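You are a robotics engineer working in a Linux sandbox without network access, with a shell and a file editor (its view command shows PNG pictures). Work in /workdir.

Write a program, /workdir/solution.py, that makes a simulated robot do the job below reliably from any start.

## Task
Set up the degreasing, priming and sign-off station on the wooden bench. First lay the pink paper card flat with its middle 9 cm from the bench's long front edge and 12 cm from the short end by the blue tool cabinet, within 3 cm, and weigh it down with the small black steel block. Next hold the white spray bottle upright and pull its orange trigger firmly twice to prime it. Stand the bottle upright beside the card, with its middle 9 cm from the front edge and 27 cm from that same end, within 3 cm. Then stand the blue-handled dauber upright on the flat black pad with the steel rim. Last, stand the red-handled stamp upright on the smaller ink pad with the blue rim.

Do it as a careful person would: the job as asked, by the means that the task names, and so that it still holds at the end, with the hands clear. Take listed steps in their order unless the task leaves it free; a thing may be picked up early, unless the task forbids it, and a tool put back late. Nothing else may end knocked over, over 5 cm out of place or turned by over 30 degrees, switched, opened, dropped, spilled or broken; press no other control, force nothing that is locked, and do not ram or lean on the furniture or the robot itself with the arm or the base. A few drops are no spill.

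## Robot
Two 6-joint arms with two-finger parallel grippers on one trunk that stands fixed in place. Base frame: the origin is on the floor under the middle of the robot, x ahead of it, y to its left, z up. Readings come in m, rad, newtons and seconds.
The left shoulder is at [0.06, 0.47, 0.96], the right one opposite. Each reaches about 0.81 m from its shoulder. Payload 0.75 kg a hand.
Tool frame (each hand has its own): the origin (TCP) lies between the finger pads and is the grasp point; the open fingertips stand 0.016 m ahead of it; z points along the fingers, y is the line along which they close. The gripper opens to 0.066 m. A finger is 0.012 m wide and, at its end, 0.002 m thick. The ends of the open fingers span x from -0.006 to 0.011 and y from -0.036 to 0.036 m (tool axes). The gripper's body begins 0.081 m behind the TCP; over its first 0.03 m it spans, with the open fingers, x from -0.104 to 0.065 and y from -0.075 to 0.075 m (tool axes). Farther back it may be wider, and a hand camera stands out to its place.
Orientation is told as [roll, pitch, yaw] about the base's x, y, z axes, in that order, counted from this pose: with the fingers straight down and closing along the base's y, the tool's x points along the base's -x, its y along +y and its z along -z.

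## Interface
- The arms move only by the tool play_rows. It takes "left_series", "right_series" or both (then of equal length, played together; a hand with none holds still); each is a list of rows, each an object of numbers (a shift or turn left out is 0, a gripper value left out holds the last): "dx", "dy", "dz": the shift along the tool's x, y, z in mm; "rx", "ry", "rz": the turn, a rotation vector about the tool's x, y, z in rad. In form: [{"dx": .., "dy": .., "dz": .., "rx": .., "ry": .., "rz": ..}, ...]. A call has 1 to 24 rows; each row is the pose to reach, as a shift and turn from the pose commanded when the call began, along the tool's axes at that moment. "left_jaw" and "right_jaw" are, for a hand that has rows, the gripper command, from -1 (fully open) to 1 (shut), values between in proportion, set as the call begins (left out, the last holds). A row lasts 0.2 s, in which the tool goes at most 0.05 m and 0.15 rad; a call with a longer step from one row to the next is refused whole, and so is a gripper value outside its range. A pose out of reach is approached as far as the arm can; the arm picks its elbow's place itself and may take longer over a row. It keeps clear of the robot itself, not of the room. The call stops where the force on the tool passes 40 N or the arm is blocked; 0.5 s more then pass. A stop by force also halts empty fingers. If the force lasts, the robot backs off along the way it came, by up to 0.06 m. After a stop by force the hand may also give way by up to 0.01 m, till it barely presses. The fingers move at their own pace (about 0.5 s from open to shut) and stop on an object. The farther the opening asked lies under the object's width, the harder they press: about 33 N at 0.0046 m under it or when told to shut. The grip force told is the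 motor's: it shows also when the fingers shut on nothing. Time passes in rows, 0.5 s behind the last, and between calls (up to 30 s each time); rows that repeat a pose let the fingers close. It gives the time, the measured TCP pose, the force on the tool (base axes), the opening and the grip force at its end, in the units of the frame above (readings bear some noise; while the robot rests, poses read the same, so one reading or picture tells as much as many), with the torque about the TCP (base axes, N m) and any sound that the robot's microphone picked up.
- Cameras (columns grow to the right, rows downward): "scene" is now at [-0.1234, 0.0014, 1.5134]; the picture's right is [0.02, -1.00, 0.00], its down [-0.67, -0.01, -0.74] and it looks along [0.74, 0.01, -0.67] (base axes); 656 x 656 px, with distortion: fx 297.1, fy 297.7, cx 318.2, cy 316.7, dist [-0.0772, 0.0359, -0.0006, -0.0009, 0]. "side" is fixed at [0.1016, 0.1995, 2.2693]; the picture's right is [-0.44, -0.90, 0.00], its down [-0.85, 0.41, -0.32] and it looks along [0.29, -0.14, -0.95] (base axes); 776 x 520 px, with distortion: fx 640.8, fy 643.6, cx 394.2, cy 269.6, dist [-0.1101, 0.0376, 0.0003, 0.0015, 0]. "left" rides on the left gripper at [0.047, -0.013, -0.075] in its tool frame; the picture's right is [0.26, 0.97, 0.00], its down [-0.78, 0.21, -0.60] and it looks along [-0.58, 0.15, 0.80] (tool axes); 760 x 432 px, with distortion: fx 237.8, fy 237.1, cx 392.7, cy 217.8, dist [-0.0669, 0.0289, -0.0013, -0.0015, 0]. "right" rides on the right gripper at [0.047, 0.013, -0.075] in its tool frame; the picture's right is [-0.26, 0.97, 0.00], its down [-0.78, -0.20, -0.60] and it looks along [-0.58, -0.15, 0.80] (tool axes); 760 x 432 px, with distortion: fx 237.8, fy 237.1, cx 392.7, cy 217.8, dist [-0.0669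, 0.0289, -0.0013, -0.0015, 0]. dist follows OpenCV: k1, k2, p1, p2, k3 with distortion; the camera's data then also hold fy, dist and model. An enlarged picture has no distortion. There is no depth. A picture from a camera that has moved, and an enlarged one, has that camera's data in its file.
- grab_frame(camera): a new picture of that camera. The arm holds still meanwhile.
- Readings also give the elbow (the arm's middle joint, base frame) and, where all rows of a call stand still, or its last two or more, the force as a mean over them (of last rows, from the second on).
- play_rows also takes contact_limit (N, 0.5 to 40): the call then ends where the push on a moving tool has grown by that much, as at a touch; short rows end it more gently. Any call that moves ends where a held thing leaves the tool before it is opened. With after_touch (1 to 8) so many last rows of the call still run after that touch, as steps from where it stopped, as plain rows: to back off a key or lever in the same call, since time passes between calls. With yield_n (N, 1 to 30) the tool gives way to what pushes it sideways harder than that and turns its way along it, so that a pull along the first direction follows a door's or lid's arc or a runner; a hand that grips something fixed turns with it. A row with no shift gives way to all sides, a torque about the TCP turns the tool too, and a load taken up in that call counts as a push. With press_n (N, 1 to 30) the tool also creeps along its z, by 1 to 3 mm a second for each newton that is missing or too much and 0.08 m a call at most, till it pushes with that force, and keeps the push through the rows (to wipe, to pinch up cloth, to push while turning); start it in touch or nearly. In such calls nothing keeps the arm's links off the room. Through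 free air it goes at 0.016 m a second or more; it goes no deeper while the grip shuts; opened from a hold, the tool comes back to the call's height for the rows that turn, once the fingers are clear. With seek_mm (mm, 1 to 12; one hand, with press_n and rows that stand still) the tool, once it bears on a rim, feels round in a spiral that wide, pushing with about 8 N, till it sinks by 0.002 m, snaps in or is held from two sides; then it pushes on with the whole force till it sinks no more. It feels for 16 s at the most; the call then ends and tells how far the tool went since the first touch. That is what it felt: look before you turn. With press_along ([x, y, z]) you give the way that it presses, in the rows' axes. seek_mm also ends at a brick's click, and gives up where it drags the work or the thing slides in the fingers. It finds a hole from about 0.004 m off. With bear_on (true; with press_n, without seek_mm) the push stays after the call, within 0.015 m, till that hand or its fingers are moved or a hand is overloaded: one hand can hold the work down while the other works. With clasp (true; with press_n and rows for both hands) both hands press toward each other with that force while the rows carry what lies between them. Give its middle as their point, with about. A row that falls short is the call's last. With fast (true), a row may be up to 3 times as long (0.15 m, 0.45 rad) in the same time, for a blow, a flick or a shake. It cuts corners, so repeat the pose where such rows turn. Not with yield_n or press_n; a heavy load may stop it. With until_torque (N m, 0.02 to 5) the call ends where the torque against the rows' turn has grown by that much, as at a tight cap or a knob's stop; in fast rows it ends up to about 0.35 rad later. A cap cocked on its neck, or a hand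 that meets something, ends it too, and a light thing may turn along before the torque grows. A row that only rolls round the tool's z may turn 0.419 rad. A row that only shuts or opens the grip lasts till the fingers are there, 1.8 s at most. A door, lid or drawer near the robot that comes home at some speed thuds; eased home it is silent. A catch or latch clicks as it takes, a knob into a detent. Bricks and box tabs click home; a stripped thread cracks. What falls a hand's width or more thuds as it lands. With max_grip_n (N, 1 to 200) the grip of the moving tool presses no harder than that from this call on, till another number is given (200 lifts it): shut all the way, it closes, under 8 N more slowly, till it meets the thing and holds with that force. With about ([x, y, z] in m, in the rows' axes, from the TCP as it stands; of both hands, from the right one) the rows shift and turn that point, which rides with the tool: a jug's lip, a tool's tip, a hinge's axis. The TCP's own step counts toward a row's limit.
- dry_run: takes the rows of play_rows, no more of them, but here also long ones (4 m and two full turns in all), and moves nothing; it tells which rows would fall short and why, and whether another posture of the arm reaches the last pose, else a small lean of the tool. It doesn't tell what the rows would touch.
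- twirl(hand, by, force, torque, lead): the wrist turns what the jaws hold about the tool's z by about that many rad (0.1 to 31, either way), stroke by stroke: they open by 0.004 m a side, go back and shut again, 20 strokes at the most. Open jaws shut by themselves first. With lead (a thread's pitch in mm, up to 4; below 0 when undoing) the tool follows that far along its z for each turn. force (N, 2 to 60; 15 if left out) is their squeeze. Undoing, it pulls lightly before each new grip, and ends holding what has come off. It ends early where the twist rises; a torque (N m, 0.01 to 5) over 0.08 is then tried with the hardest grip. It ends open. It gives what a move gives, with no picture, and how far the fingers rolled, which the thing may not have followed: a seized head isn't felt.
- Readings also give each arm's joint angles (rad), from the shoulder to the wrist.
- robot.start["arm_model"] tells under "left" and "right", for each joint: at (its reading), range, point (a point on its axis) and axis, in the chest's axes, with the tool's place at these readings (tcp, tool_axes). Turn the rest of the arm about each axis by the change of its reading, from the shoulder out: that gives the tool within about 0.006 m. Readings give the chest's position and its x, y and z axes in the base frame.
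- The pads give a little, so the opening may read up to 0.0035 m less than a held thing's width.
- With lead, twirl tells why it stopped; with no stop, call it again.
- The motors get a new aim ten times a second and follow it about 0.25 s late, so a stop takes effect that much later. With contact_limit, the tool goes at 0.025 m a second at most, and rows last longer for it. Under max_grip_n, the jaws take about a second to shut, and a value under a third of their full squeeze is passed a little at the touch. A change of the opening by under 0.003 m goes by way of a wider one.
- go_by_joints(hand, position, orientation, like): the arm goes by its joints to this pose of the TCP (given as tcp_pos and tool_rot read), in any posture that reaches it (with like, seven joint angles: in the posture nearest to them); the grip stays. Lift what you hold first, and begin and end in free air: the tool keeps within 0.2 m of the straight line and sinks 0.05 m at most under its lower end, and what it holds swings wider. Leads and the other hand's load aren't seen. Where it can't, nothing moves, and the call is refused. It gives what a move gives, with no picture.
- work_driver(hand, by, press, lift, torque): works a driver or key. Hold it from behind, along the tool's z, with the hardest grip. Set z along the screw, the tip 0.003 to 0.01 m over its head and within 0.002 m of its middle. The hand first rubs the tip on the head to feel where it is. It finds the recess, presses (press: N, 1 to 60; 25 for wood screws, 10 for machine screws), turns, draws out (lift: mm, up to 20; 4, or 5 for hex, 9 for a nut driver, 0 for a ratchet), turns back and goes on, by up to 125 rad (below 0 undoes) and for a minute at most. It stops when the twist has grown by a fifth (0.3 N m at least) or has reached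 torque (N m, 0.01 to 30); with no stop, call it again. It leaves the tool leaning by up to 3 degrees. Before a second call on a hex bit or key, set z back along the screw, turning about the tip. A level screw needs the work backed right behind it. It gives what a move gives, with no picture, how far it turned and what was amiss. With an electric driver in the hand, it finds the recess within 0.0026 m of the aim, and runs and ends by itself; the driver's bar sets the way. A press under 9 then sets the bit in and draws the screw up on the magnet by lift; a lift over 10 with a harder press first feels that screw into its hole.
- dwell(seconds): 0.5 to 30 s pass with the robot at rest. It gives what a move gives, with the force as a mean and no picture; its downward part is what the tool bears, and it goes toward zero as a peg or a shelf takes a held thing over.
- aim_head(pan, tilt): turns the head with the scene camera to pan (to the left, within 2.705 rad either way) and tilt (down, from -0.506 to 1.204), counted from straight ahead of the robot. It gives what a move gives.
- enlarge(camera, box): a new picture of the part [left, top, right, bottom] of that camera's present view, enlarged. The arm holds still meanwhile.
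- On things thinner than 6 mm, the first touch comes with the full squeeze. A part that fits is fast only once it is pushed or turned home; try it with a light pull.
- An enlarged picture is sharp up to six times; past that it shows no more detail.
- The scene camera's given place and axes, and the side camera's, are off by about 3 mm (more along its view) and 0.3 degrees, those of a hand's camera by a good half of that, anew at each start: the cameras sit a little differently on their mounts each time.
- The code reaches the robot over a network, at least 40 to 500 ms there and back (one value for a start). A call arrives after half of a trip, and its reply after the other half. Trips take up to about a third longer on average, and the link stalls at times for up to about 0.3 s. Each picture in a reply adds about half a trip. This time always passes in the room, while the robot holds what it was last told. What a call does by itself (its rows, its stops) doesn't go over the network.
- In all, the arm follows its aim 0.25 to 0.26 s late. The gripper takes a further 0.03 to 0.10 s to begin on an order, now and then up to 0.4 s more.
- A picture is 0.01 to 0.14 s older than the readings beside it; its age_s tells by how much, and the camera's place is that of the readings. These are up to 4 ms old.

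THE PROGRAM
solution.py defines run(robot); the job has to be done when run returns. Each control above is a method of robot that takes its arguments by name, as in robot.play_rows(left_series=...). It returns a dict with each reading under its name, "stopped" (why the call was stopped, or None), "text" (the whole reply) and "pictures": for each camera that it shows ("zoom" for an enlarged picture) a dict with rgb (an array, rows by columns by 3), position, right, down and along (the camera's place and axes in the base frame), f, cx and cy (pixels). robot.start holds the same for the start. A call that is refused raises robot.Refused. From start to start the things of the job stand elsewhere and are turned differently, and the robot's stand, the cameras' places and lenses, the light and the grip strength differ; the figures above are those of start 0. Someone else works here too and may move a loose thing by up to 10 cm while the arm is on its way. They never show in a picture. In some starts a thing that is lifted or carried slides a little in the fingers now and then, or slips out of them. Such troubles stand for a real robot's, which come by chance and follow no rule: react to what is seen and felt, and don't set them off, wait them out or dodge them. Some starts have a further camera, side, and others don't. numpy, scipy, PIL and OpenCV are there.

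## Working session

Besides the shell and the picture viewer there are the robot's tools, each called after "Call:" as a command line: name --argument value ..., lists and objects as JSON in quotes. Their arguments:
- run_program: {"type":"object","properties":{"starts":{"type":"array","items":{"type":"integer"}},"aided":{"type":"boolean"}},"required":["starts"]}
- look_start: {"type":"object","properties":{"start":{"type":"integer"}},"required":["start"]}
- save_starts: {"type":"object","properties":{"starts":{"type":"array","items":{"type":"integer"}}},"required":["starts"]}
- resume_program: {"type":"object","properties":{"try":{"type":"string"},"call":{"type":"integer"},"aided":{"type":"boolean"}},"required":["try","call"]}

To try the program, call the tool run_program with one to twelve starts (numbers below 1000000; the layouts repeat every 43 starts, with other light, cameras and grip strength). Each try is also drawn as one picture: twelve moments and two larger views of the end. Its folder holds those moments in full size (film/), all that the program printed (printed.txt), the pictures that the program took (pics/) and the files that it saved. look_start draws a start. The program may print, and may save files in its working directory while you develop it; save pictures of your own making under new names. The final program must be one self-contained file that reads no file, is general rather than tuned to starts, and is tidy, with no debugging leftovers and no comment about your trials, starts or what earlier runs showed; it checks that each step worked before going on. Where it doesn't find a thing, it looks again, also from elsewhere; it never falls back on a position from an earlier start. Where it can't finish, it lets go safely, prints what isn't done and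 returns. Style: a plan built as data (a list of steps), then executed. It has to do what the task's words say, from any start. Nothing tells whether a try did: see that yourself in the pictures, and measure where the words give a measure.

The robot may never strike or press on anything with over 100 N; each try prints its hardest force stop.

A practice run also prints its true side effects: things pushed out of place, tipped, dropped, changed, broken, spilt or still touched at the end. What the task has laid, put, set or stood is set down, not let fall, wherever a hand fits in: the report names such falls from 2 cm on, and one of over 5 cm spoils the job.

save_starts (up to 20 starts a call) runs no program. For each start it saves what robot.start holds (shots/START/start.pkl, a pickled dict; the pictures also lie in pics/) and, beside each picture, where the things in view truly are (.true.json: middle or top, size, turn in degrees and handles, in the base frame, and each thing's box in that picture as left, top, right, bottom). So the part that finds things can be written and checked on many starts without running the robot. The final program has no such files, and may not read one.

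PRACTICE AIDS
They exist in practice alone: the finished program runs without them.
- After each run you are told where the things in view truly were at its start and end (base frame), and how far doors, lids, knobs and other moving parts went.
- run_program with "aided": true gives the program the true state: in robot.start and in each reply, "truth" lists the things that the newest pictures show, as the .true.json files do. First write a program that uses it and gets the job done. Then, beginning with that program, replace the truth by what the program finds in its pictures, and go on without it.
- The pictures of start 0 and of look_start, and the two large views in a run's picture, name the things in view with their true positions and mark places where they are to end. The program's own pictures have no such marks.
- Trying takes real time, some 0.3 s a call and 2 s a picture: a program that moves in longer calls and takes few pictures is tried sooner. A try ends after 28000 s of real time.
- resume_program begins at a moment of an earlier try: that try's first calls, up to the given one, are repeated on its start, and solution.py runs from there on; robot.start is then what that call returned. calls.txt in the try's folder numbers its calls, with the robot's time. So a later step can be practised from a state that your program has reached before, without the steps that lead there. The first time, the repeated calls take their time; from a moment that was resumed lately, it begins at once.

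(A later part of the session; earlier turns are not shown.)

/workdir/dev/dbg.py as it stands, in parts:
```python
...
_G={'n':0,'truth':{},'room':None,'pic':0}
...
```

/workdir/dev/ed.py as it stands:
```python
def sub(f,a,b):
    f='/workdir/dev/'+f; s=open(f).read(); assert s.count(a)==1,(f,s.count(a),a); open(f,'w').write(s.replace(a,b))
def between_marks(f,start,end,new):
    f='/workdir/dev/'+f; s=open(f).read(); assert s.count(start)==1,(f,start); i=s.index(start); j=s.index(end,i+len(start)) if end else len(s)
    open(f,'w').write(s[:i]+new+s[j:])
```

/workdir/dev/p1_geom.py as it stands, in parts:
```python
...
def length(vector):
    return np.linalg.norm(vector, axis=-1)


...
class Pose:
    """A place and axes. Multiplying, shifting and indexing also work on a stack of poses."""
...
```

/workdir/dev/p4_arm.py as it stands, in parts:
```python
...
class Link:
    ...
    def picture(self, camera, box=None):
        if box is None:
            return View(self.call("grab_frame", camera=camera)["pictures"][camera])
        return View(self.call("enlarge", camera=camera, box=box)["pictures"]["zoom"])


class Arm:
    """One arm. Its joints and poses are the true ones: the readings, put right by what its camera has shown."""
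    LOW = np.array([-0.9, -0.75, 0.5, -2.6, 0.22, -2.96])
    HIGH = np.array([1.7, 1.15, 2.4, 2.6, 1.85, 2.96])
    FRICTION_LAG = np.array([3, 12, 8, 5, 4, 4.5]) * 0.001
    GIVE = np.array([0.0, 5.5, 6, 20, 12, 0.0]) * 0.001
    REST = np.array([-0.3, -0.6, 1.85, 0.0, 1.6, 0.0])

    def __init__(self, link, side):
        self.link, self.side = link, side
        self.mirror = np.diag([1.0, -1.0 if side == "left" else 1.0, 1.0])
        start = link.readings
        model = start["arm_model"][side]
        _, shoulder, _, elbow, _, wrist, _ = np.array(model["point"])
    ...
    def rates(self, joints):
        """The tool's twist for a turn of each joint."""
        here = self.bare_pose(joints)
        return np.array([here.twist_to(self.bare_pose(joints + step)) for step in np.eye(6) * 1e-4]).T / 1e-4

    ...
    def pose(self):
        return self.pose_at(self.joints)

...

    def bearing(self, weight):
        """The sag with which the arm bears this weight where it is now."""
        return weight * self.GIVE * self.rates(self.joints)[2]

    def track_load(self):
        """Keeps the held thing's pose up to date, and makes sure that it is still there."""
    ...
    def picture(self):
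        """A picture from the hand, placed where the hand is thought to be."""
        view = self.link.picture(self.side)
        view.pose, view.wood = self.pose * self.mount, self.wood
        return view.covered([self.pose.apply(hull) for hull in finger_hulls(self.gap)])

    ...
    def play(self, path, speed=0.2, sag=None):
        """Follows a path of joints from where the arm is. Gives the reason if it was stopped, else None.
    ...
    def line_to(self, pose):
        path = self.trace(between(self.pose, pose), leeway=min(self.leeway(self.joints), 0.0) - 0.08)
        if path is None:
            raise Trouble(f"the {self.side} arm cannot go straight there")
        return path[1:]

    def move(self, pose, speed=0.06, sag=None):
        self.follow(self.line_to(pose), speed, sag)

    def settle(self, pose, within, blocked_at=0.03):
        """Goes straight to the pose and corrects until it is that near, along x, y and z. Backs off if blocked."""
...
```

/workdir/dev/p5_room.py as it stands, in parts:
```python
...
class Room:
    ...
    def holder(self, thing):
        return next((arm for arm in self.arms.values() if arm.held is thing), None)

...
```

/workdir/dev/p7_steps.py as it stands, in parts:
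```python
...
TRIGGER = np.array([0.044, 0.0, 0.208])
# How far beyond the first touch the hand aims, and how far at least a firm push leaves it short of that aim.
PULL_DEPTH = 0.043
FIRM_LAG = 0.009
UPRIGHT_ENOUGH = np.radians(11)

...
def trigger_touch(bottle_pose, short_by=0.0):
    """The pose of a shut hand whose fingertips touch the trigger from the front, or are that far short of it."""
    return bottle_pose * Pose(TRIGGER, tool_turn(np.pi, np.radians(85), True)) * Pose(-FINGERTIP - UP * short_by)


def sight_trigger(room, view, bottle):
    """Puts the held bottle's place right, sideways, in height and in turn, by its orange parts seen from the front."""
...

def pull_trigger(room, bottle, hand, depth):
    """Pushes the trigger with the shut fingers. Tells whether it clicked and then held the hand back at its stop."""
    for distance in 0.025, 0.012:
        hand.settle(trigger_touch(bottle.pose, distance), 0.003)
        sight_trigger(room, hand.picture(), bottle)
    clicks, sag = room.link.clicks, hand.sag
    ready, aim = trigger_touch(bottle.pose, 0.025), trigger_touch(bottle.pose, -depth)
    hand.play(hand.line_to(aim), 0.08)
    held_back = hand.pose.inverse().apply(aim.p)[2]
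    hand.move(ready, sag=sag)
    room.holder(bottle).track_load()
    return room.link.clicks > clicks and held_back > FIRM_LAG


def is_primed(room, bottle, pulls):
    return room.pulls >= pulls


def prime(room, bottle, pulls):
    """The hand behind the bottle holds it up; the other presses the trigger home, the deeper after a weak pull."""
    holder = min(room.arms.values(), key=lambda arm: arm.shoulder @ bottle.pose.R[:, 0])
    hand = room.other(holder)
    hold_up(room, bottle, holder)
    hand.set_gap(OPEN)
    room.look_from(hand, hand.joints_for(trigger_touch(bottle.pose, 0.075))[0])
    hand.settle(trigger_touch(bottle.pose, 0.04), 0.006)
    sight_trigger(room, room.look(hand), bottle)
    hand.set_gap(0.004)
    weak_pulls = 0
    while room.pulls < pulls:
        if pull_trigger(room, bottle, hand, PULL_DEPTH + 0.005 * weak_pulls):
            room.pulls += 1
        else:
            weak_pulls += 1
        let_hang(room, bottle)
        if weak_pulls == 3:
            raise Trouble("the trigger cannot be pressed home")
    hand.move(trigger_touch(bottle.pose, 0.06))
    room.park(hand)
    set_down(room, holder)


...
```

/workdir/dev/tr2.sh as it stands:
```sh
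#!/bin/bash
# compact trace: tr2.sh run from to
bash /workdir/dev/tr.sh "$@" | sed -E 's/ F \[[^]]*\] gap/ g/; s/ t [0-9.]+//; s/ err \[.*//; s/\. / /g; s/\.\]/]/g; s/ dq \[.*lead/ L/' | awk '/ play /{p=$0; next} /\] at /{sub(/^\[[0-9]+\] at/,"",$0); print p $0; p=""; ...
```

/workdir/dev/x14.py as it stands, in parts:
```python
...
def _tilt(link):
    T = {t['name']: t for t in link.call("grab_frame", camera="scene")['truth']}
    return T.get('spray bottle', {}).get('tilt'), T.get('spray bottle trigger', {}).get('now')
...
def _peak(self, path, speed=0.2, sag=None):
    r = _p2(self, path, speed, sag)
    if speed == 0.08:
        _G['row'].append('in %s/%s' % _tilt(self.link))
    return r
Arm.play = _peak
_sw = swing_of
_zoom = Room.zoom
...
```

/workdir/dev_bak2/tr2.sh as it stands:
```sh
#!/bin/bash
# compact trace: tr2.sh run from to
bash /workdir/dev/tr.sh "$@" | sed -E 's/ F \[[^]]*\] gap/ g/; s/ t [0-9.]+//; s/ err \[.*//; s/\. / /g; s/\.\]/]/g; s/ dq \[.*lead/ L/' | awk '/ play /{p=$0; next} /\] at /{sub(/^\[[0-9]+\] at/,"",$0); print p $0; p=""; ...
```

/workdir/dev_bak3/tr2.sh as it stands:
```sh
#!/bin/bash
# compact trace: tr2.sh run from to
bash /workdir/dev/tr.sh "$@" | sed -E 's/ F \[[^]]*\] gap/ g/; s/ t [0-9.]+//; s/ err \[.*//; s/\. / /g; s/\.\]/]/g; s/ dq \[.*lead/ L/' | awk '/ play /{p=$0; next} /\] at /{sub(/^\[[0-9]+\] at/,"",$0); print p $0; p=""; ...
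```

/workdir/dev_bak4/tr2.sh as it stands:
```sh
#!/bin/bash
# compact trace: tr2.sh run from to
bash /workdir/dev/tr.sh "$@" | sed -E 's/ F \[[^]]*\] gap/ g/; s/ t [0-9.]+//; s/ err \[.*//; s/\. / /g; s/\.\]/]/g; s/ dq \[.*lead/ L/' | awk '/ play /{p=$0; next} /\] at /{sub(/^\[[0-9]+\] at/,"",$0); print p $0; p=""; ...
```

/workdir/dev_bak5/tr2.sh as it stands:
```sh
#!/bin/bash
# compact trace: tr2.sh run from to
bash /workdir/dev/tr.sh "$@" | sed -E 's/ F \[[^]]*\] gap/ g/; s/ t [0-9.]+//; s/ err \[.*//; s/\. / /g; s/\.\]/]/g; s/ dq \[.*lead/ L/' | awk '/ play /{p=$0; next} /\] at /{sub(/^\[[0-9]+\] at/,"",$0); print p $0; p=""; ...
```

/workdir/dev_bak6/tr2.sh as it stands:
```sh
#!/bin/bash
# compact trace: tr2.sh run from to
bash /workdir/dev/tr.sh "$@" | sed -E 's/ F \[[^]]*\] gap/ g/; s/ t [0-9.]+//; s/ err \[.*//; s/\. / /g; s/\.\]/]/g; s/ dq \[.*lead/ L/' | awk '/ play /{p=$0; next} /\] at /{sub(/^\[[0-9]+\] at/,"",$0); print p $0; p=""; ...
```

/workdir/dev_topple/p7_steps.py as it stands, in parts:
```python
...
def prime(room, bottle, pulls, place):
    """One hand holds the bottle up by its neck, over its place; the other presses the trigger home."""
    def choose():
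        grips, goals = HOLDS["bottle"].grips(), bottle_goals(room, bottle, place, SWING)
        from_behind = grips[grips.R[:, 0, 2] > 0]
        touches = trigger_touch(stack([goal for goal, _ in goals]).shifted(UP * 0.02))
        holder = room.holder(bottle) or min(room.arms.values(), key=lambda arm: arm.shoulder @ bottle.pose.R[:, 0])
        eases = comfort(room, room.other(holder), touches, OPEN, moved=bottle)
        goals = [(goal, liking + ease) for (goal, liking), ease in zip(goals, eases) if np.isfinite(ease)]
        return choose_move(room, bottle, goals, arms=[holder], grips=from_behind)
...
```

```bash
cd /workdir; grep -n -A1 '^\[78\] play\|^\[76\] play' runs/058_start157/trace.txt | cut -c1-200; python3 - <<'EOF'
exec(open('dev/ed.py').read())
sub('p4_arm.py', "GIVE = np.array([0.0, 5.5, 6, 20, 12, 0.0]) * 0.001", "GIVE = np.array([6.2, 5.5, 6, 20, 12, 0.0]) * 0.001")
sub('p4_arm.py', '''    def bearing(self, weight):
        """The sag with which the arm bears this weight where it is now."""
        return weight * self.GIVE * self.rates(self.joints)[2]
''', '''    def bearing(self, force, direction=UP):
        """The sag with which the arm exerts this force where it is now."""
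        return force * self.GIVE * (direction @ self.rates(self.joints)[:3])

    def push(self, unloaded):
        """The force with which the hand pushes along its fingers, from the sag that it has beyond `unloaded`."""
        per_newton = self.bearing(1.0, self.pose.R[:, 2])
        return (self.sag - unloaded) @ per_newton / (per_newton @ per_newton)
''')
sub('p7_steps.py', '''# How far beyond the first touch the hand aims, and how far at least a firm push leaves it short of that aim.
PULL_DEPTH = 0.043
FIRM_LAG = 0.009
''', '''# A push that is firm enough to hold the trigger against its stop, in newtons.
FIRM_PUSH = 14.0
''')
between_marks('p7_steps.py', 'def pull_trigger(', 'def is_primed(', '''def pull_trigger(room, bottle, hand):
    """Presses the trigger with the shut fingers, ever deeper. Tells whether it clicked and the push became firm."""
    for distance in 0.025, 0.012:
        hand.settle(trigger_touch(bottle.pose, distance), 0.003)
        sight_trigger(room, hand.picture(), bottle)
    clicks, unloaded = room.link.clicks, hand.sag
    ready, aim = trigger_touch(bottle.pose, 0.025), trigger_touch(bottle.pose, -0.024)
    for _ in range(6):
        firm = bool(hand.play(hand.line_to(aim), 0.08)) or hand.push(unloaded) > FIRM_PUSH
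        if firm:
            break
        aim = hand.pose * Pose(UP * 0.006)
    hand.move(ready, sag=unloaded)
    room.holder(bottle).track_load()
    return firm and room.link.clicks > clicks


''')
sub('p7_steps.py', '''the other presses the trigger home, the deeper after a weak pull."""''', '''the other presses the trigger home."""''')
sub('p7_steps.py', "pull_trigger(room, bottle, hand, PULL_DEPTH + 0.005 * weak_pulls)", "pull_trigger(room, bottle, hand)")
s = open('dev/x14.py').read()
s = s.replace('''        _G['row'].append('in %s/%s' % _tilt(self.link))
    return r
Arm.play = _peak
''', '''        _G['row'].append('%s%s/%s' % ('STOP ' if r else '', *_tilt(self.link)))
    return r
Arm.play = _peak
_push = Arm.push
def _dp(self, u):
    f = _push(self, u); _G['row'][-1] += '@%.0f(%.0f)' % (f, length(np.array(self.link.readings[self.side + '_force']))); return f
Arm.push = _dp
''')
open('dev/x15.py','w').write(s)
EOF
cat dev/ed.py; bash dev/build.sh dev/dbg.py dev/x15.py; python3 -c "import solution"; grep -n "def pull_trigger" -A20 dev/p7_steps.py
```

```text
125:[76] play r 2  t 102.8 F [-11.5, -11.8, -3.2] gap 0.0045 0.1  
126-[76]    at [388.5 -18.6 220.6] miss [-0.3 -0.  -0.4] [ 0.   0.3 -0.2] dq [ 1. -2.  4.  4. -4.  1.] lead [  4.   9. -10.   4.  -7.   1.]
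--
128:[78] play r 4  t 104.6 F [-15.3, -37.4, -4.1] gap 0.0044 0.0  {'heard': 'click'}
129-[78]    at [412.2  20.8 218.2] miss [ 18.4 -15.2   1.8] [ 0.  -0.2 -2.1] dq [-40.  -7.   6.  -3.   3.  -0.] lead [ 45.  16. -16.   6. -10.   2.]
def sub(f,a,b):
    f='/workdir/dev/'+f; s=open(f).read(); assert s.count(a)==1,(f,s.count(a),a); open(f,'w').write(s.replace(a,b))
def between_marks(f,start,end,new):
    f='/workdir/dev/'+f; s=open(f).read(); assert s.count(start)==1,(f,start); i=s.index(start); j=s.index(end,i+len(start)) if end else len(s)
    open(f,'w').write(s[:i]+new+s[j:])
155:def pull_trigger(room, bottle, hand):
156-    """Presses the trigger with the shut fingers, ever deeper. Tells whether it clicked and the push became firm."""
157-    for distance in 0.025, 0.012:
158-        hand.settle(trigger_touch(bottle.pose, distance), 0.003)
159-        sight_trigger(room, hand.picture(), bottle)
160-    clicks, unloaded = room.link.clicks, hand.sag
161-    ready, aim = trigger_touch(bottle.pose, 0.025), trigger_touch(bottle.pose, -0.024)
162-    for _ in range(6):
163-        firm = bool(hand.play(hand.line_to(aim), 0.08)) or hand.push(unloaded) > FIRM_PUSH
164-        if firm:
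165-            break
166-        aim = hand.pose * Pose(UP * 0.006)
167-    hand.move(ready, sag=unloaded)
168-    room.holder(bottle).track_load()
169-    return firm and room.link.clicks > clicks
170-
171-
172-def is_primed(room, bottle, pulls):
173-    return room.pulls >= pulls
174-
175-
```

Call:
run_program --starts '[157,165,131,124,246,230,137,144]' --aided true

```text
start 157: the program ran to its end; ended at 256 s after 190 calls; force stops 0; side effects: none; picture: runs/060_start157/film.png
truly, at the start (base frame, m): index card middle [0.38, -0.103, 0.901], turned 180.0 degrees; fitting bench top top [0.68, 0.85, 0.9], turned -90.0 degrees; setting block middle [0.382, -0.334, 0.912], turned 91.0 degrees; spray bottle middle [0.393, 0.057, 1.035], turned 90.0 degrees; spray bottle trigger middle [0.393, 0.021, 1.125], turned to -0.0 degrees (shut 0.0, open 20.0); primer dauber middle [0.348, 0.299, 0.942], turned 15.0 degrees; primer pad middle [0.423, 0.168, 0.909], turned 180.0 degrees; rubber stamp middle [0.447, -0.293, 0.939], turned -130.0 degrees; ink pad middle [0.601, -0.146, 0.907], turned 103.0 degrees; warming oven door middle [0.661, -0.134, 1.215], turned to 0.0 degrees (shut 0.0, open 110.0); warming oven heat dial middle [0.644, -0.24, 0.972], turned to -0.0 degrees (shut 0.0, open 270.0); measuring jug middle [0.63, 0.24, 0.972], turned 20.0 degrees; right fitting bench drawer middle [0.547, 0.111, 0.777], slid to 0.0 (shut 0.0, open 0.465)
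truly, at the end (base frame, m): index card middle [0.408, -0.219, 0.901], turned -179.0 degrees; fitting bench top top [0.68, 0.85, 0.9], turned -90.0 degrees; setting block middle [0.409, -0.215, 0.915], turned 90.0 degrees; spray bottle middle [0.42, -0.083, 1.035], turned 91.0 degrees; spray bottle trigger middle [0.421, -0.12, 1.125], turned to -0.0 degrees (shut 0.0, open 20.0); primer dauber middle [0.427, 0.167, 0.961], turned -3.0 degrees; primer pad middle [0.423, 0.168, 0.909], turned 180.0 degrees; rubber stamp middle [0.603, -0.145, 0.953], turned -77.0 degrees; ink pad middle [0.602, -0.145, 0.907], turned 103.0 degrees; plastic cup middle [0.45, 0.56, 0.95], turned 180.0 degrees; kitchen scale tare button middle [0.414, 0.725, 0.919], slid to -0.0 (shut 0.0, open 0.002); adhesive nozzle middle [0.59, 0.505, 0.93], turned 180.0 degrees; kitchen scale middle [0.5, 0.78, 0.909], turned -90.0 degrees; adhesive nozzle middle [0.62, 0.585, 0.93], turned 180.0 degrees
truly, parts that move: spray bottle trigger turns from 0 (shut) to 20 (open) degrees: -0 at the start, -0 to 20 on the way, -0 at the end; warming oven door turns from 0 (shut) to 110 (open) degrees: 0 at the start, 0 to 0 on the way, 0 at the end; warming oven heat dial turns from 0 (shut) to 270 (open) degrees: -0 at the start, -0 to -0 on the way, -0 at the end; right fitting bench drawer slides from 0 (shut) to 465 (open) mm: 0 at the start, 0 to 0 on the way, 0 at the end; kitchen scale tare button slides from 0 (shut) to 2 (open) mm: -0 at the start, -0 to -0 on the way, -0 at the end
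All steps are done.
h209 dyaw -9 t0 | l slant 22 g32.7 | 0/20.0@7(26) | 1/20.0@11(29) | 1/20.0@15(33) | saw 0 true 0 g32.7 | 1/20.0@10(29) | 1/20.0@13(33) | 1/20.0@17(36) | saw 0 true 0 g32.7 | down: h209 z17 t0 | h194 dyaw 0 t0 | l slant 0 g28.4 | down: h193 z28 t1

start 165: the program ran to its end; ended at 300 s after 197 calls; force stops 0; side effects: none; picture: runs/060_start165/film.png
truly, at the start (base frame, m): index card middle [0.393, -0.171, 0.901], turned 180.0 degrees; fitting bench top top [0.68, 0.85, 0.9], turned -90.0 degrees; setting block middle [0.431, -0.331, 0.912], turned -75.0 degrees; spray bottle middle [0.389, 0.088, 1.035], turned 90.0 degrees; spray bottle trigger middle [0.389, 0.052, 1.125], turned to -0.0 degrees (shut 0.0, open 20.0); primer dauber middle [0.519, 0.36, 0.942], turned 88.0 degrees; primer pad middle [0.389, 0.287, 0.909], turned -18.0 degrees; rubber stamp middle [0.496, -0.196, 0.939], turned -82.0 degrees; ink pad middle [0.596, -0.228, 0.907], turned -62.0 degrees; warming oven door middle [0.661, -0.134, 1.215], turned to 0.0 degrees (shut 0.0, open 110.0); warming oven heat dial middle [0.644, -0.24, 0.972], turned to -0.0 degrees (shut 0.0, open 270.0); measuring jug middle [0.63, 0.24, 0.972], turned 20.0 degrees; right fitting bench drawer middle [0.547, 0.111, 0.777], slid to 0.0 (shut 0.0, open 0.465)
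truly, at the end (base frame, m): index card middle [0.41, -0.231, 0.901], turned -178.0 degrees; fitting bench top top [0.68, 0.85, 0.9], turned -90.0 degrees; setting block middle [0.413, -0.231, 0.915], turned -29.0 degrees; spray bottle middle [0.415, -0.082, 1.035], turned 93.0 degrees; spray bottle trigger middle [0.417, -0.118, 1.125], turned to -0.0 degrees (shut 0.0, open 20.0); primer dauber middle [0.388, 0.282, 0.961], turned -6.0 degrees; primer pad middle [0.39, 0.286, 0.909], turned -18.0 degrees; rubber stamp middle [0.6, -0.23, 0.953], turned -99.0 degrees; ink pad middle [0.598, -0.228, 0.907], turned -62.0 degrees; plastic cup middle [0.45, 0.56, 0.95], turned 180.0 degrees; kitchen scale tare button middle [0.414, 0.725, 0.919], slid to -0.0 (shut 0.0, open 0.002); adhesive nozzle middle [0.59, 0.505, 0.93], turned 180.0 degrees; kitchen scale middle [0.5, 0.78, 0.909], turned -90.0 degrees; adhesive nozzle middle [0.62, 0.585, 0.93], turned 180.0 degrees
truly, parts that move: spray bottle trigger turns from 0 (shut) to 20 (open) degrees: -0 at the start, -0 to 20 on the way, -0 at the end; warming oven door turns from 0 (shut) to 110 (open) degrees: 0 at the start, 0 to 0 on the way, 0 at the end; warming oven heat dial turns from 0 (shut) to 270 (open) degrees: -0 at the start, -0 to -0 on the way, -0 at the end; right fitting bench drawer slides from 0 (shut) to 465 (open) mm: 0 at the start, 0 to 0 on the way, 0 at the end; kitchen scale tare button slides from 0 (shut) to 2 (open) mm: -0 at the start, -0 to -0 on the way, -0 at the end
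All steps are done.
h210 dyaw -9 t0 | l slant 22 g31.1 | 5/17.8@12(26) | 8/20.0@13(28) | 10/20.0@15(33) | saw 10 true 8 g30.0 | 8/19.7@7(29) | 10/20.0@9(32) | 11/20.0@13(35) | 11/20.0@17(38) | saw 12 true 11 g29.5 | EASE 12 | saw 0 true 0 g29.7 | down: h211 z17 t0 | h196 dyaw 0 t1 | l slant 1 g27.7 | down: h195 z10 t1

start 131: the program ran to its end; ended at 414 s after 332 calls; force stops 2, the hardest at 40 N; side effects: none; picture: runs/060_start131/film.png
truly, at the start (base frame, m): index card middle [0.427, -0.094, 0.901], turned 180.0 degrees; fitting bench top top [0.73, 0.95, 0.9], turned -90.0 degrees; setting block middle [0.43, -0.22, 0.912], turned 180.0 degrees; spray bottle middle [0.446, 0.175, 1.035], turned 90.0 degrees; spray bottle trigger middle [0.446, 0.139, 1.125], turned to -0.0 degrees (shut 0.0, open 20.0); primer dauber middle [0.42, 0.398, 0.942], turned 171.0 degrees; primer pad middle [0.478, 0.306, 0.909], turned 89.0 degrees; rubber stamp middle [0.666, -0.221, 0.939], turned 128.0 degrees; ink pad middle [0.63, 0.02, 0.907], turned -25.0 degrees; measuring jug middle [0.68, 0.34, 0.972], turned 20.0 degrees; warming oven door middle [0.711, -0.034, 1.215], turned to 0.0 degrees (shut 0.0, open 110.0)
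truly, at the end (base frame, m): index card middle [0.472, -0.132, 0.901], turned 179.0 degrees; fitting bench top top [0.73, 0.95, 0.9], turned -90.0 degrees; setting block middle [0.474, -0.13, 0.915], turned 180.0 degrees; spray bottle middle [0.474, 0.019, 1.035], turned 88.0 degrees; spray bottle trigger middle [0.473, -0.018, 1.125], turned to -0.0 degrees (shut 0.0, open 20.0); primer dauber middle [0.478, 0.304, 0.961], turned 90.0 degrees; primer pad middle [0.478, 0.306, 0.909], turned 89.0 degrees; rubber stamp middle [0.625, 0.015, 0.953], turned 147.0 degrees; ink pad middle [0.63, 0.02, 0.907], turned -25.0 degrees; plastic cup middle [0.5, 0.66, 0.95], turned 180.0 degrees; kitchen scale tare button middle [0.464, 0.825, 0.919], slid to -0.0 (shut 0.0, open 0.002); adhesive nozzle middle [0.64, 0.605, 0.93], turned 180.0 degrees
truly, parts that move: spray bottle trigger turns from 0 (shut) to 20 (open) degrees: -0 at the start, -0 to 20 on the way, -0 at the end; warming oven door turns from 0 (shut) to 110 (open) degrees: 0 at the start, 0 to 0 on the way, 0 at the end; kitchen scale tare button slides from 0 (shut) to 2 (open) mm: -0 at the start, -0 to -0 on the way, -0 at the end; right fitting bench drawer slides from 0 (shut) to 465 (open) mm: 0 at the start, 0 to 0 on the way, 0 at the end; warming oven heat dial turns from 0 (shut) to 270 (open) degrees: -0 at the start, -0 to -0 on the way, -0 at the end
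Setback: the right arm cannot go straight there.
Setback: the right arm cannot go straight there.
Setback: the right arm cannot go straight there.
All steps are done.
h211 dyaw 0 t1 | l slant 14 g32.7 | 1/18.8@7(36) | 1/20.0@7(39) | down: h211 z26 t1 | h208 dyaw 0 t0 | l slant 20 g32.5 | down: h209 z21 t0 | h207 dyaw 0 t0 | l slant 14 g32.5 | down: h207 z25 t1 | h195 dyaw 0 t1 | l slant 14 g29.2 | down: h196 z26 t1 | h208 dyaw 0 t0 | l slant 14 g32.2 | 0/14.7@9(27) | 0/18.9@10(33) | 0/20.0@11(36) | 0/20.0@14(40) | STOP 1/1.2 | saw 4 true 1 g32.2 | 1/13.3@8(38) | 1/17.5@9(40) | STOP 1/-0.0 | saw 4 true 1 g32.2 | down: h209 z0 t1 | h196 dyaw -1 t1 | l slant 10 g28.9 | down: h197 z30 t1

start 124: the program ran to its end; ended at 380 s after 321 calls; force stops 0; side effects: none; picture: runs/060_start124/film.png
truly, at the start (base frame, m): index card middle [0.509, -0.088, 0.901], turned 180.0 degrees; fitting bench top top [0.78, 0.85, 0.9], turned -90.0 degrees; setting block middle [0.48, -0.32, 0.912], turned 180.0 degrees; spray bottle middle [0.505, 0.026, 1.035], turned 90.0 degrees; spray bottle trigger middle [0.505, -0.01, 1.125], turned to -0.0 degrees (shut 0.0, open 20.0); primer dauber middle [0.487, 0.31, 0.942], turned -64.0 degrees; primer pad middle [0.513, 0.168, 0.909], turned 114.0 degrees; rubber stamp middle [0.566, -0.299, 0.939], turned -94.0 degrees; ink pad middle [0.542, -0.2, 0.907], turned 17.0 degrees
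truly, at the end (base frame, m): index card middle [0.513, -0.226, 0.901], turned -178.0 degrees; fitting bench top top [0.78, 0.85, 0.9], turned -90.0 degrees; setting block middle [0.504, -0.236, 0.915], turned 124.0 degrees; spray bottle middle [0.51, -0.073, 1.035], turned 101.0 degrees; spray bottle trigger middle [0.517, -0.109, 1.125], turned to -0.0 degrees (shut 0.0, open 20.0); primer dauber middle [0.508, 0.166, 0.961], turned -65.0 degrees; primer pad middle [0.513, 0.168, 0.909], turned 114.0 degrees; rubber stamp middle [0.546, -0.158, 0.954], turned -33.0 degrees; ink pad middle [0.545, -0.16, 0.908], turned 6.0 degrees; plastic cup middle [0.55, 0.56, 0.95], turned 180.0 degrees; kitchen scale tare button middle [0.514, 0.725, 0.919], slid to -0.0 (shut 0.0, open 0.002)
truly, parts that move: spray bottle trigger turns from 0 (shut) to 20 (open) degrees: -0 at the start, -0 to 20 on the way, -0 at the end; kitchen scale tare button slides from 0 (shut) to 2 (open) mm: -0 at the start, -0 to -0 on the way, -0 at the end; warming oven heat dial turns from 0 (shut) to 270 (open) degrees: -0 at the start, -0 to -0 on the way, -0 at the end; warming oven door turns from 0 (shut) to 110 (open) degrees: 0 at the start, 0 to 0 on the way, 0 at the end; right fitting bench drawer slides from 0 (shut) to 465 (open) mm: 0 at the start, 0 to 0 on the way, 0 at the end
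Setback: the right arm cannot go straight there.
All steps are done.
h209 dyaw 0 t0 | l slant 0 g29.4 | 8/-0.0@1(24) | 8/-0.0@3(25) | 8/1.5@5(27) | 9/5.9@6(28) | 9/11.5@7(30) | 9/14.9@9(30) | saw 4 true 6 g24.2 | 6/-0.0@1(27) | 6/-0.0@3(30) | 6/3.4@4(9) | 6/7.3@6(33) | 6/12.4@7(34) | 6/17.1@8(35) | saw 4 true 6 g24.2 | 6/-0.0@2(29) | 6/-0.0@3(7) | 6/4.0@5(30) | 6/8.6@6(28) | 6/13.5@7(25) | down: h229 z-1 t5 | h208 dyaw 0 t0 | l slant 22 g29.2 | 0/14.6@8(28) | 0/18.8@9(30) | 0/20.0@11(32) | 0/20.0@13(34) | 0/20.0@15(36) | saw 0 true 0 g29.2 | 2/14.6@7(28) | 2/20.0@8(29) | 2/20.0@10(32) | 2/20.0@12(34) | 2/20.0@14(35) | saw 0 true 2 g29.2 | down: h210 z17 t2 | h193 dyaw 0 t0 | l slant 10 g27.1 | down: h193 z29 t0

start 246: the program ran to its end; ended at 394 s after 299 calls; force stops 0; side effects: stamp tipped; picture: runs/060_start246/film.png
truly, at the start (base frame, m): index card middle [0.43, -0.243, 0.901], turned -180.0 degrees; fitting bench top top [0.73, 0.75, 0.9], turned -90.0 degrees; setting block middle [0.419, -0.429, 0.912], turned -149.0 degrees; spray bottle middle [0.404, -0.086, 1.035], turned 90.0 degrees; spray bottle trigger middle [0.404, -0.122, 1.125], turned to -0.0 degrees (shut 0.0, open 20.0); primer dauber middle [0.442, 0.313, 0.942], turned -180.0 degrees; primer pad middle [0.492, 0.078, 0.909], turned -43.0 degrees; rubber stamp middle [0.527, -0.38, 0.939], turned 61.0 degrees; ink pad middle [0.616, -0.198, 0.907], turned 54.0 degrees; plastic cup middle [0.5, 0.46, 0.95], turned -180.0 degrees; kitchen scale tare button middle [0.464, 0.625, 0.919], slid to -0.0 (shut 0.0, open 0.002); adhesive nozzle middle [0.64, 0.405, 0.93], turned -180.0 degrees; kitchen scale middle [0.55, 0.68, 0.909], turned -90.0 degrees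; adhesive nozzle middle [0.67, 0.485, 0.93], turned -180.0 degrees; sponge middle [0.7, 0.3, 0.916]; adhesive nozzle middle [0.745, 0.43, 0.93], turned -180.0 degrees
truly, at the end (base frame, m): index card middle [0.462, -0.307, 0.901], turned 178.0 degrees; fitting bench top top [0.73, 0.75, 0.9], turned -90.0 degrees; setting block middle [0.464, -0.304, 0.915], turned -121.0 degrees; spray bottle middle [0.468, -0.18, 1.035], turned 93.0 degrees; spray bottle trigger middle [0.47, -0.217, 1.125], turned to -0.0 degrees (shut 0.0, open 20.0); primer dauber middle [0.488, 0.078, 0.961], turned 129.0 degrees; primer pad middle [0.492, 0.078, 0.909], turned -43.0 degrees; rubber stamp middle [0.635, -0.361, 0.915], turned 70.0 degrees; ink pad middle [0.616, -0.198, 0.907], turned 54.0 degrees; kitchen scale tare button middle [0.464, 0.625, 0.919], slid to -0.0 (shut 0.0, open 0.002); plastic cup middle [0.5, 0.46, 0.95], turned -180.0 degrees; kitchen scale middle [0.55, 0.68, 0.909], turned -90.0 degrees
truly, parts that move: spray bottle trigger turns from 0 (shut) to 20 (open) degrees: -0 at the start, -0 to 20 on the way, -0 at the end; kitchen scale tare button slides from 0 (shut) to 2 (open) mm: -0 at the start, -0 to -0 on the way, -0 at the end; warming oven door turns from 0 (shut) to 110 (open) degrees: 0 at the start, 0 to 0 on the way, 0 at the end; warming oven heat dial turns from 0 (shut) to 270 (open) degrees: -0 at the start, -0 to -0 on the way, -0 at the end; right fitting bench drawer slides from 0 (shut) to 465 (open) mm: 0 at the start, 0 to 0 on the way, 0 at the end
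Setback: the stamp slipped out of the hand.
Setback: the stamp is no longer at its place.
Setback: the stamp is no longer at its place.
Setback: the stamp is no longer at its place.
Setback: the stamp is no longer at its place.
Stopping: there were too many setbacks.
Not done: stand the stamp on the ink pad.
h207 dyaw 0 t1 | l slant 0 g32.4 | 2/20.0@12(21) | 2/20.0@15(24) | saw 4 true 3 g32.1 | 3/20.0@11(23) | 3/20.0@15(25) | saw 4 true 3 g31.8 | down: h210 z16 t3 | h195 dyaw 0 t0 | r slant 180 g28.2 | down: h196 z30 t1

start 230: the program ran to its end; ended at 300 s after 226 calls; force stops 0; side effects: none; picture: runs/060_start230/film.png
truly, at the start (base frame, m): index card middle [0.476, -0.173, 0.901], turned -180.0 degrees; fitting bench top top [0.78, 0.8, 0.9], turned -90.0 degrees; setting block middle [0.461, -0.386, 0.912], turned 176.0 degrees; spray bottle middle [0.505, -0.059, 1.035], turned 90.0 degrees; spray bottle trigger middle [0.505, -0.095, 1.125], turned to -0.0 degrees (shut 0.0, open 20.0); primer dauber middle [0.535, 0.388, 0.942], turned -134.0 degrees; primer pad middle [0.529, 0.276, 0.909], turned 117.0 degrees; rubber stamp middle [0.579, -0.267, 0.939], turned 56.0 degrees; ink pad middle [0.689, -0.165, 0.907], turned 39.0 degrees
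truly, at the end (base frame, m): index card middle [0.52, -0.28, 0.901], turned -180.0 degrees; fitting bench top top [0.78, 0.8, 0.9], turned -90.0 degrees; setting block middle [0.519, -0.278, 0.915], turned 180.0 degrees; spray bottle middle [0.521, -0.131, 1.035], turned 92.0 degrees; spray bottle trigger middle [0.522, -0.168, 1.125], turned to -0.0 degrees (shut 0.0, open 20.0); primer dauber middle [0.53, 0.28, 0.961], turned -102.0 degrees; primer pad middle [0.529, 0.276, 0.909], turned 117.0 degrees; rubber stamp middle [0.691, -0.166, 0.953], turned 42.0 degrees; ink pad middle [0.689, -0.165, 0.907], turned 38.0 degrees; plastic cup middle [0.55, 0.51, 0.95], turned -180.0 degrees; kitchen scale tare button middle [0.514, 0.675, 0.919], slid to -0.0 (shut 0.0, open 0.002)
truly, parts that move: spray bottle trigger turns from 0 (shut) to 20 (open) degrees: -0 at the start, -0 to 20 on the way, -0 at the end; kitchen scale tare button slides from 0 (shut) to 2 (open) mm: -0 at the start, -0 to -0 on the way, -0 at the end; warming oven heat dial turns from 0 (shut) to 270 (open) degrees: -0 at the start, -0 to -0 on the way, -0 at the end; warming oven door turns from 0 (shut) to 110 (open) degrees: 0 at the start, 0 to 0 on the way, 0 at the end; right fitting bench drawer slides from 0 (shut) to 465 (open) mm: 0 at the start, 0 to 0 on the way, 0 at the end
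All steps are done.
h208 dyaw 0 t0 | l slant 20 g31.7 | 2/13.5@9(27) | 3/17.6@11(27) | 4/20.0@12(29) | 5/20.0@13(30) | 5/20.0@15(31) | saw 4 true 5 g29.9 | 5/12.9@6(23) | 5/16.7@8(25) | 4/20.0@9(26) | 4/20.0@11(29) | 3/20.0@13(30) | 2/20.0@15(29) | saw 0 true 2 g29.6 | down: h212 z15 t2 | h193 dyaw 0 t0 | r slant 179 g28.7 | down: h194 z31 t2

start 137: the program ran to its end; ended at 601 s after 369 calls; force stops 0; side effects: stamp tipped; picture: runs/060_start137/film.png
truly, at the start (base frame, m): index card middle [0.567, -0.18, 0.901], turned -180.0 degrees; fitting bench top top [0.83, 0.75, 0.9], turned -90.0 degrees; setting block middle [0.53, -0.42, 0.912], turned -180.0 degrees; spray bottle middle [0.522, -0.082, 1.035], turned 90.0 degrees; spray bottle trigger middle [0.522, -0.118, 1.125], turned to -0.0 degrees (shut 0.0, open 20.0); primer dauber middle [0.544, 0.274, 0.942], turned 59.0 degrees; primer pad middle [0.572, 0.152, 0.909], turned -117.0 degrees; rubber stamp middle [0.565, -0.301, 0.939], turned 125.0 degrees; ink pad middle [0.733, -0.234, 0.907], turned -83.0 degrees; plastic cup middle [0.6, 0.46, 0.95], turned -180.0 degrees; kitchen scale tare button middle [0.564, 0.625, 0.919], slid to -0.0 (shut 0.0, open 0.002); kitchen scale middle [0.65, 0.68, 0.909], turned -90.0 degrees; adhesive nozzle middle [0.74, 0.405, 0.93], turned -180.0 degrees; adhesive nozzle middle [0.77, 0.485, 0.93], turned -180.0 degrees
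truly, at the end (base frame, m): index card middle [0.569, -0.33, 0.901], turned 174.0 degrees; fitting bench top top [0.83, 0.75, 0.9], turned -90.0 degrees; setting block middle [0.57, -0.329, 0.915], turned 145.0 degrees; spray bottle middle [0.569, -0.179, 1.035], turned 91.0 degrees; spray bottle trigger middle [0.569, -0.216, 1.125], turned to -0.0 degrees (shut 0.0, open 20.0); primer dauber middle [0.57, 0.151, 0.961], turned 61.0 degrees; primer pad middle [0.572, 0.152, 0.909], turned -117.0 degrees; rubber stamp middle [0.694, -0.31, 0.915], turned 113.0 degrees; ink pad middle [0.733, -0.234, 0.907], turned -83.0 degrees; kitchen scale tare button middle [0.564, 0.625, 0.919], slid to -0.0 (shut 0.0, open 0.002); plastic cup middle [0.6, 0.46, 0.95], turned -180.0 degrees
truly, parts that move: spray bottle trigger turns from 0 (shut) to 20 (open) degrees: -0 at the start, -0 to 20 on the way, -0 at the end; kitchen scale tare button slides from 0 (shut) to 2 (open) mm: -0 at the start, -0 to -0 on the way, -0 at the end; warming oven heat dial turns from 0 (shut) to 270 (open) degrees: -0 at the start, -0 to -0 on the way, -0 at the end; warming oven door turns from 0 (shut) to 110 (open) degrees: 0 at the start, 0 to 0 on the way, 0 at the end; right fitting bench drawer slides from 0 (shut) to 465 (open) mm: 0 at the start, 0 to 0 on the way, 0 at the end
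Planning anew: the card is not where it was.
Setback: the stamp slipped out of the hand.
Setback: the stamp slipped out of the hand.
Planning anew: the stamp is not where it was.
Setback: the grip on the stamp failed.
Planning anew: the stamp is not where it was.
Setback: the stamp is no longer at its place.
Planning anew: the stamp is not where it was.
Planning anew: the stamp is not where it was.
Planning anew: the stamp is not where it was.
Setback: the grip on the stamp failed.
Setback: the stamp is no longer at its place.
Planning anew: the stamp is not where it was.
Setback: the stamp is no longer at its place.
Planning anew: the stamp is not where it was.
Setback: the grip on the stamp failed.
Planning anew: the stamp is not where it was.
Setback: the grip on the stamp failed.
Stopping: there were too many setbacks.
Not done: stand the stamp on the ink pad.
h208 dyaw 0 t0 | l slant 20 g32.3 | 0/13.5@9(24) | 0/17.9@11(24) | 0/20.0@12(25) | 0/20.0@15(26) | saw 0 true 0 g32.3 | 0/14.3@9(20) | 0/19.2@9(25) | 0/20.0@11(26) | 0/20.0@14(28) | 0/20.0@16(30) | saw 0 true 0 g32.3 | down: h208 z18 t0 | h197 dyaw 0 t0 | r slant 172 g28.1 | down: h200 z30 t2

start 144: the program ran to its end; ended at 283 s after 208 calls; force stops 0; side effects: none; picture: runs/060_start144/film.png
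truly, at the start (base frame, m): index card middle [0.476, -0.173, 0.901], turned -180.0 degrees; fitting bench top top [0.78, 0.8, 0.9], turned -90.0 degrees; setting block middle [0.461, -0.386, 0.912], turned 176.0 degrees; spray bottle middle [0.505, -0.059, 1.035], turned 90.0 degrees; spray bottle trigger middle [0.505, -0.095, 1.125], turned to -0.0 degrees (shut 0.0, open 20.0); primer dauber middle [0.535, 0.388, 0.942], turned -134.0 degrees; primer pad middle [0.529, 0.276, 0.909], turned 117.0 degrees; rubber stamp middle [0.579, -0.267, 0.939], turned 56.0 degrees; ink pad middle [0.689, -0.165, 0.907], turned 39.0 degrees
truly, at the end (base frame, m): index card middle [0.519, -0.283, 0.901], turned 178.0 degrees; fitting bench top top [0.78, 0.8, 0.9], turned -90.0 degrees; setting block middle [0.517, -0.282, 0.915], turned 178.0 degrees; spray bottle middle [0.522, -0.131, 1.035], turned 100.0 degrees; spray bottle trigger middle [0.528, -0.167, 1.125], turned to -0.0 degrees (shut 0.0, open 20.0); primer dauber middle [0.529, 0.276, 0.961], turned -104.0 degrees; primer pad middle [0.529, 0.276, 0.909], turned 117.0 degrees; rubber stamp middle [0.69, -0.164, 0.953], turned 49.0 degrees; ink pad middle [0.69, -0.165, 0.907], turned 39.0 degrees; plastic cup middle [0.55, 0.51, 0.95], turned -180.0 degrees; kitchen scale tare button middle [0.514, 0.675, 0.919], slid to -0.0 (shut 0.0, open 0.002)
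truly, parts that move: spray bottle trigger turns from 0 (shut) to 20 (open) degrees: -0 at the start, -0 to 20 on the way, -0 at the end; kitchen scale tare button slides from 0 (shut) to 2 (open) mm: -0 at the start, -0 to -0 on the way, -0 at the end; warming oven heat dial turns from 0 (shut) to 270 (open) degrees: -0 at the start, -0 to -0 on the way, -0 at the end; warming oven door turns from 0 (shut) to 110 (open) degrees: 0 at the start, 0 to 0 on the way, 0 at the end; right fitting bench drawer slides from 0 (shut) to 465 (open) mm: 0 at the start, 0 to 0 on the way, 0 at the end
All steps are done.
h207 dyaw 0 t0 | l slant 20 g32.4 | 0/14.0@10(25) | 0/19.1@11(27) | 0/20.0@12(29) | 0/20.0@15(30) | saw 2 true 0 g32.4 | 0/15.2@10(27) | 0/19.9@12(26) | 0/20.0@13(29) | 0/20.0@16(31) | saw 2 true 1 g32.4 | down: h208 z18 t0 | h194 dyaw 0 t0 | r slant 180 g28.2 | down: h195 z27 t1
```

```bash
cd /workdir; for r in 060_start246 060_start137; do echo == $r; n=$(grep -n "slipped out" runs/$r/trace.txt | head -1 | sed -E 's/.*\[([0-9]+)\].*/\1/'); bash dev/tr2.sh $r $((n-22)) $((n+3)) | grep -v ' look '; done; ls dev_topple
```

```text
== 060_start246
[214] play l 3 g 0.0182 31.7  [488.4 74.9 104.9] miss [0 -1.5 -0.5] [-0.1 0.3 0.1] L [-2 -4 -0 5 -18 2]
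[215] slid 0.0 z 44.5 true (44.0, 0, array([3 , -0.7]))
[216] play l 2 g 0.0182 32.1  [489.2 77 94.3] miss [0.7 0.6 0.8] [-0 0.1 -0.3] L [-4 -0 14 -7 -12 17]
[217] play l 6 g 0.0182 31.7  [488.8 77.3 80.2] miss [0.4 0.9 5.7] [-0.3 -0.6 -0.2] L [3 12 7 4 -8 12]
[219] play l 6 g 0.0407 0.1  [449.6 81 105.6] miss [-0.1 1.2 3.4] [-0.8 -0.2 0.4] L [2 -37 10 6 -5 3]
[220] hand dauber seen (0.93, 0.64) moved [0.4 -1.4] 13 true [4.6 -2.6]
[220] DONE True {'dauber': [109.0, 524.0], 'primer pad': [108.0, 524.0]}
[220] STEP stand the stamp on the ink pad
[220] choose stamp right head 53 tilt 30 top True turn 10 goal [235.5 248.4 13] lift 26.0 1.7
[222] play l 16 g 0.0407 0.0  [269.2 536.8 250.5] miss [-1.4 -0.6 0.9] [-0.6 -0.7 0.4] L [3 -3 2 -8 4 6]
[224] play r 17 g 0.0542 0.0  [548.8 -426 164.9] miss [2 13.8 -5.2] [-0.2 0.9 0.5] L [7 4 -11 -7 -4 4]
[225] hand stamp seen (0.77, 1.0) moved [0.7 0.7] 3 true [3.5 -0.1]
[226] play r 5 g 0.0542 0.0  [567.9 -412.6 112.7] miss [-0.7 1 -0.3] [-0.1 -0 0.4] L [5 5 3 -7 -4 0]
[227] hand stamp seen (0.75, 1.0) moved [-0.1 -0.1] -1 true [3.3 -0.2]
[228] play r 3 g 0.0542 0.1  [577 -399.4 84.9] miss [-0.3 0.4 0.5] [0.3 0.1 0.1] L [6 5 5 -12 -9 12]
[229] hand stamp seen (0.74, 1.0) moved [0 0] 0 true [3.3 -0.2]
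[230] play r 2 g 0.0542 0.0  [583.6 -391.1 65.7] miss [0.3 0.1 -0.6] [0.1 0.1 -0.1] L [7 3 6 -13 -9 5]
[232] play r 4 g 0.0266 31.7  [582.8 -391.7 106.3] miss [-0.7 -1 2.2] [-0.5 -0.4 0.3] L [5 -33 -13 -15 0 13]
[233] slid 0.0 z 41.4 true (41.0, 1, array([4 , -0.9]))
[234] play r 4 g 0.0167 0.0  [564.3 -343.3 105.8] miss [0.7 -1.2 1.7] [-0.1 -0.2 -0.5] L [6 -28 3 -10 -4 3]
[235] slid 20.0 z 40.6 true (-1.0, 48, array([-38.5, -2]))
[236] play r 2 g 0.0 22.4 stopped in row 1 (right hand): the held thing left the tool; the commanded pose is now the measured one {'stopped in row 1 (right hand)
[236] TROUBLE the stamp slipped out of the hand
[237] play r 5 g 0.0 22.5  [545.5 -369.7 159.3] miss [-1.4 -1.9 1.4] [0.2 -0.3 -0.2] L [2 -18 -19 -10 10 10]
[238] play r 17 g 0.0 22.9  [276.7 -541.9 247] miss [-0.2 -0.9 1.6] [0.4 -0.5 -0.3] L [16 -0 -0 -21 10 8]
== 060_start137
[171] play l 4 g 0.0202 33.2  [532.2 275.5 109.8] miss [-3.2 0.4 2.8] [0.4 -0.1 0.4] L [-0 -23 -12 10 6 -8]
[172] slid 0.0 z 47.5 true (48.0, 0, array([-8.5, 1.7]))
[173] play l 4 g 0.0202 32.9  [550 214.7 99.9] miss [1.2 -0.7 -7.1] [0.3 0.4 -0.5] L [-0 4 -9 6 -3 5]
[174] slid 0.0 z 37.2 true (38.0, 0, array([-8.4, 1.8]))
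[175] play l 2 g 0.0202 33.4  [549.8 214.5 109.2] miss [-0.3 0.4 2.2] [0.2 -0 0.1] L [-0 -34 -6 14 1 -3]
[176] play l 4 g 0.0202 33.0  [559.8 154.3 105] miss [-0.1 1.4 -2] [-0.2 0.2 -0] L [3 7 -13 2 -4 8]
[177] slid 0.0 z 42.5 true (43.0, 0, array([-7.6, 1.6]))
[178] play l 2 g 0.0202 33.0  [560.2 151.3 95.1] miss [0.3 -1.6 0.1] [-0 -0 0.1] L [0 5 7 16 -2 -8]
[179] play l 6 g 0.0202 32.7  [560.7 153.5 79.9] miss [0.8 0.6 3.9] [-0.6 -0.2 0.2] L [-3 10 6 6 -0 -4]
[181] play l 6 g 0.0404 0.1  [542.6 182.4 112.1] miss [-0.5 1.8 4.7] [0.2 -0.2 -0] L [-4 -32 10 17 -3 -16]
[182] hand dauber seen (0.95, 0.64) moved [-0.5 -0.7] 27 true [-8.5 -0.4]
[182] DONE True {'dauber': [88.0, 598.0], 'primer pad': [87.0, 599.0]}
[182] STEP stand the stamp on the ink pad
[182] choose stamp right head 79 tilt 60 top True turn -31 goal [250.8 214.6 13] lift 26.0 0.7
[183] play l 18 g 0.0404 0.0  [263.6 529.6 242.8] miss [0.4 -4.3 -1.1] [-1.1 -0.9 -1] L [4 -1 -1 -12 8 1]
[185] play r 16 g 0.0541 0.1  [587.2 -446.8 86.7] miss [2.7 13.7 -7.7] [-0.3 2 1.2] L [5 -6 5 -1 -11 -2]
[186] hand stamp seen (0.88, 0.98) moved [0.3 0.4] -1 true [-7.4 2]
[187] play r 2 g 0.0541 0.1  [583.9 -453.5 91.5] miss [-1 1.3 0.1] [0.2 0.2 0.1] L [-2 -47 16 -4 -12 -11]
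[188] hand stamp seen (0.86, 1.0) moved [-0.3 -0.4] 3 true [-7.7 1.7]
[189] play r 3 g 0.0541 0.1  [591.5 -426.8 73.9] miss [-0.3 0.7 -1] [-0.4 -0.3 -0] L [2 1 -9 -10 -4 -3]
[190] hand stamp seen (0.85, 1.0) moved [0.3 0.1] -1 true [-7.4 1.8]
[191] play r 2 g 0.0541 0.1  [594.9 -409 64.9] miss [-0.2 0.3 0.5] [0.4 0.1 0.2] L [2 -20 10 -5 -10 4]
[193] play r 4 g 0.0 25.9 stopped in row 4 (right hand): the held thing left the tool; the commanded pose is now the measured one {'stopped in row 4 (right han
[193] TROUBLE the stamp slipped out of the hand
[194] play r 5 g 0.0 26.5  [584.4 -459.4 132.9] miss [-0 0.9 -2.8] [-0.2 0.3 0] L [-5 10 -12 -1 7 5]
[195] play r 17 g 0.0 25.2  [250.9 -534.4 249.3] miss [-2.8 0.7 4.5] [0.4 -1.3 0.1] L [19 3 6 -20 -1 10]
p0_head.py
p1_geom.py
p2_view.py
p3_things.py
p4_arm.py
p5_room.py
p6_handle.py
p7_steps.py
```

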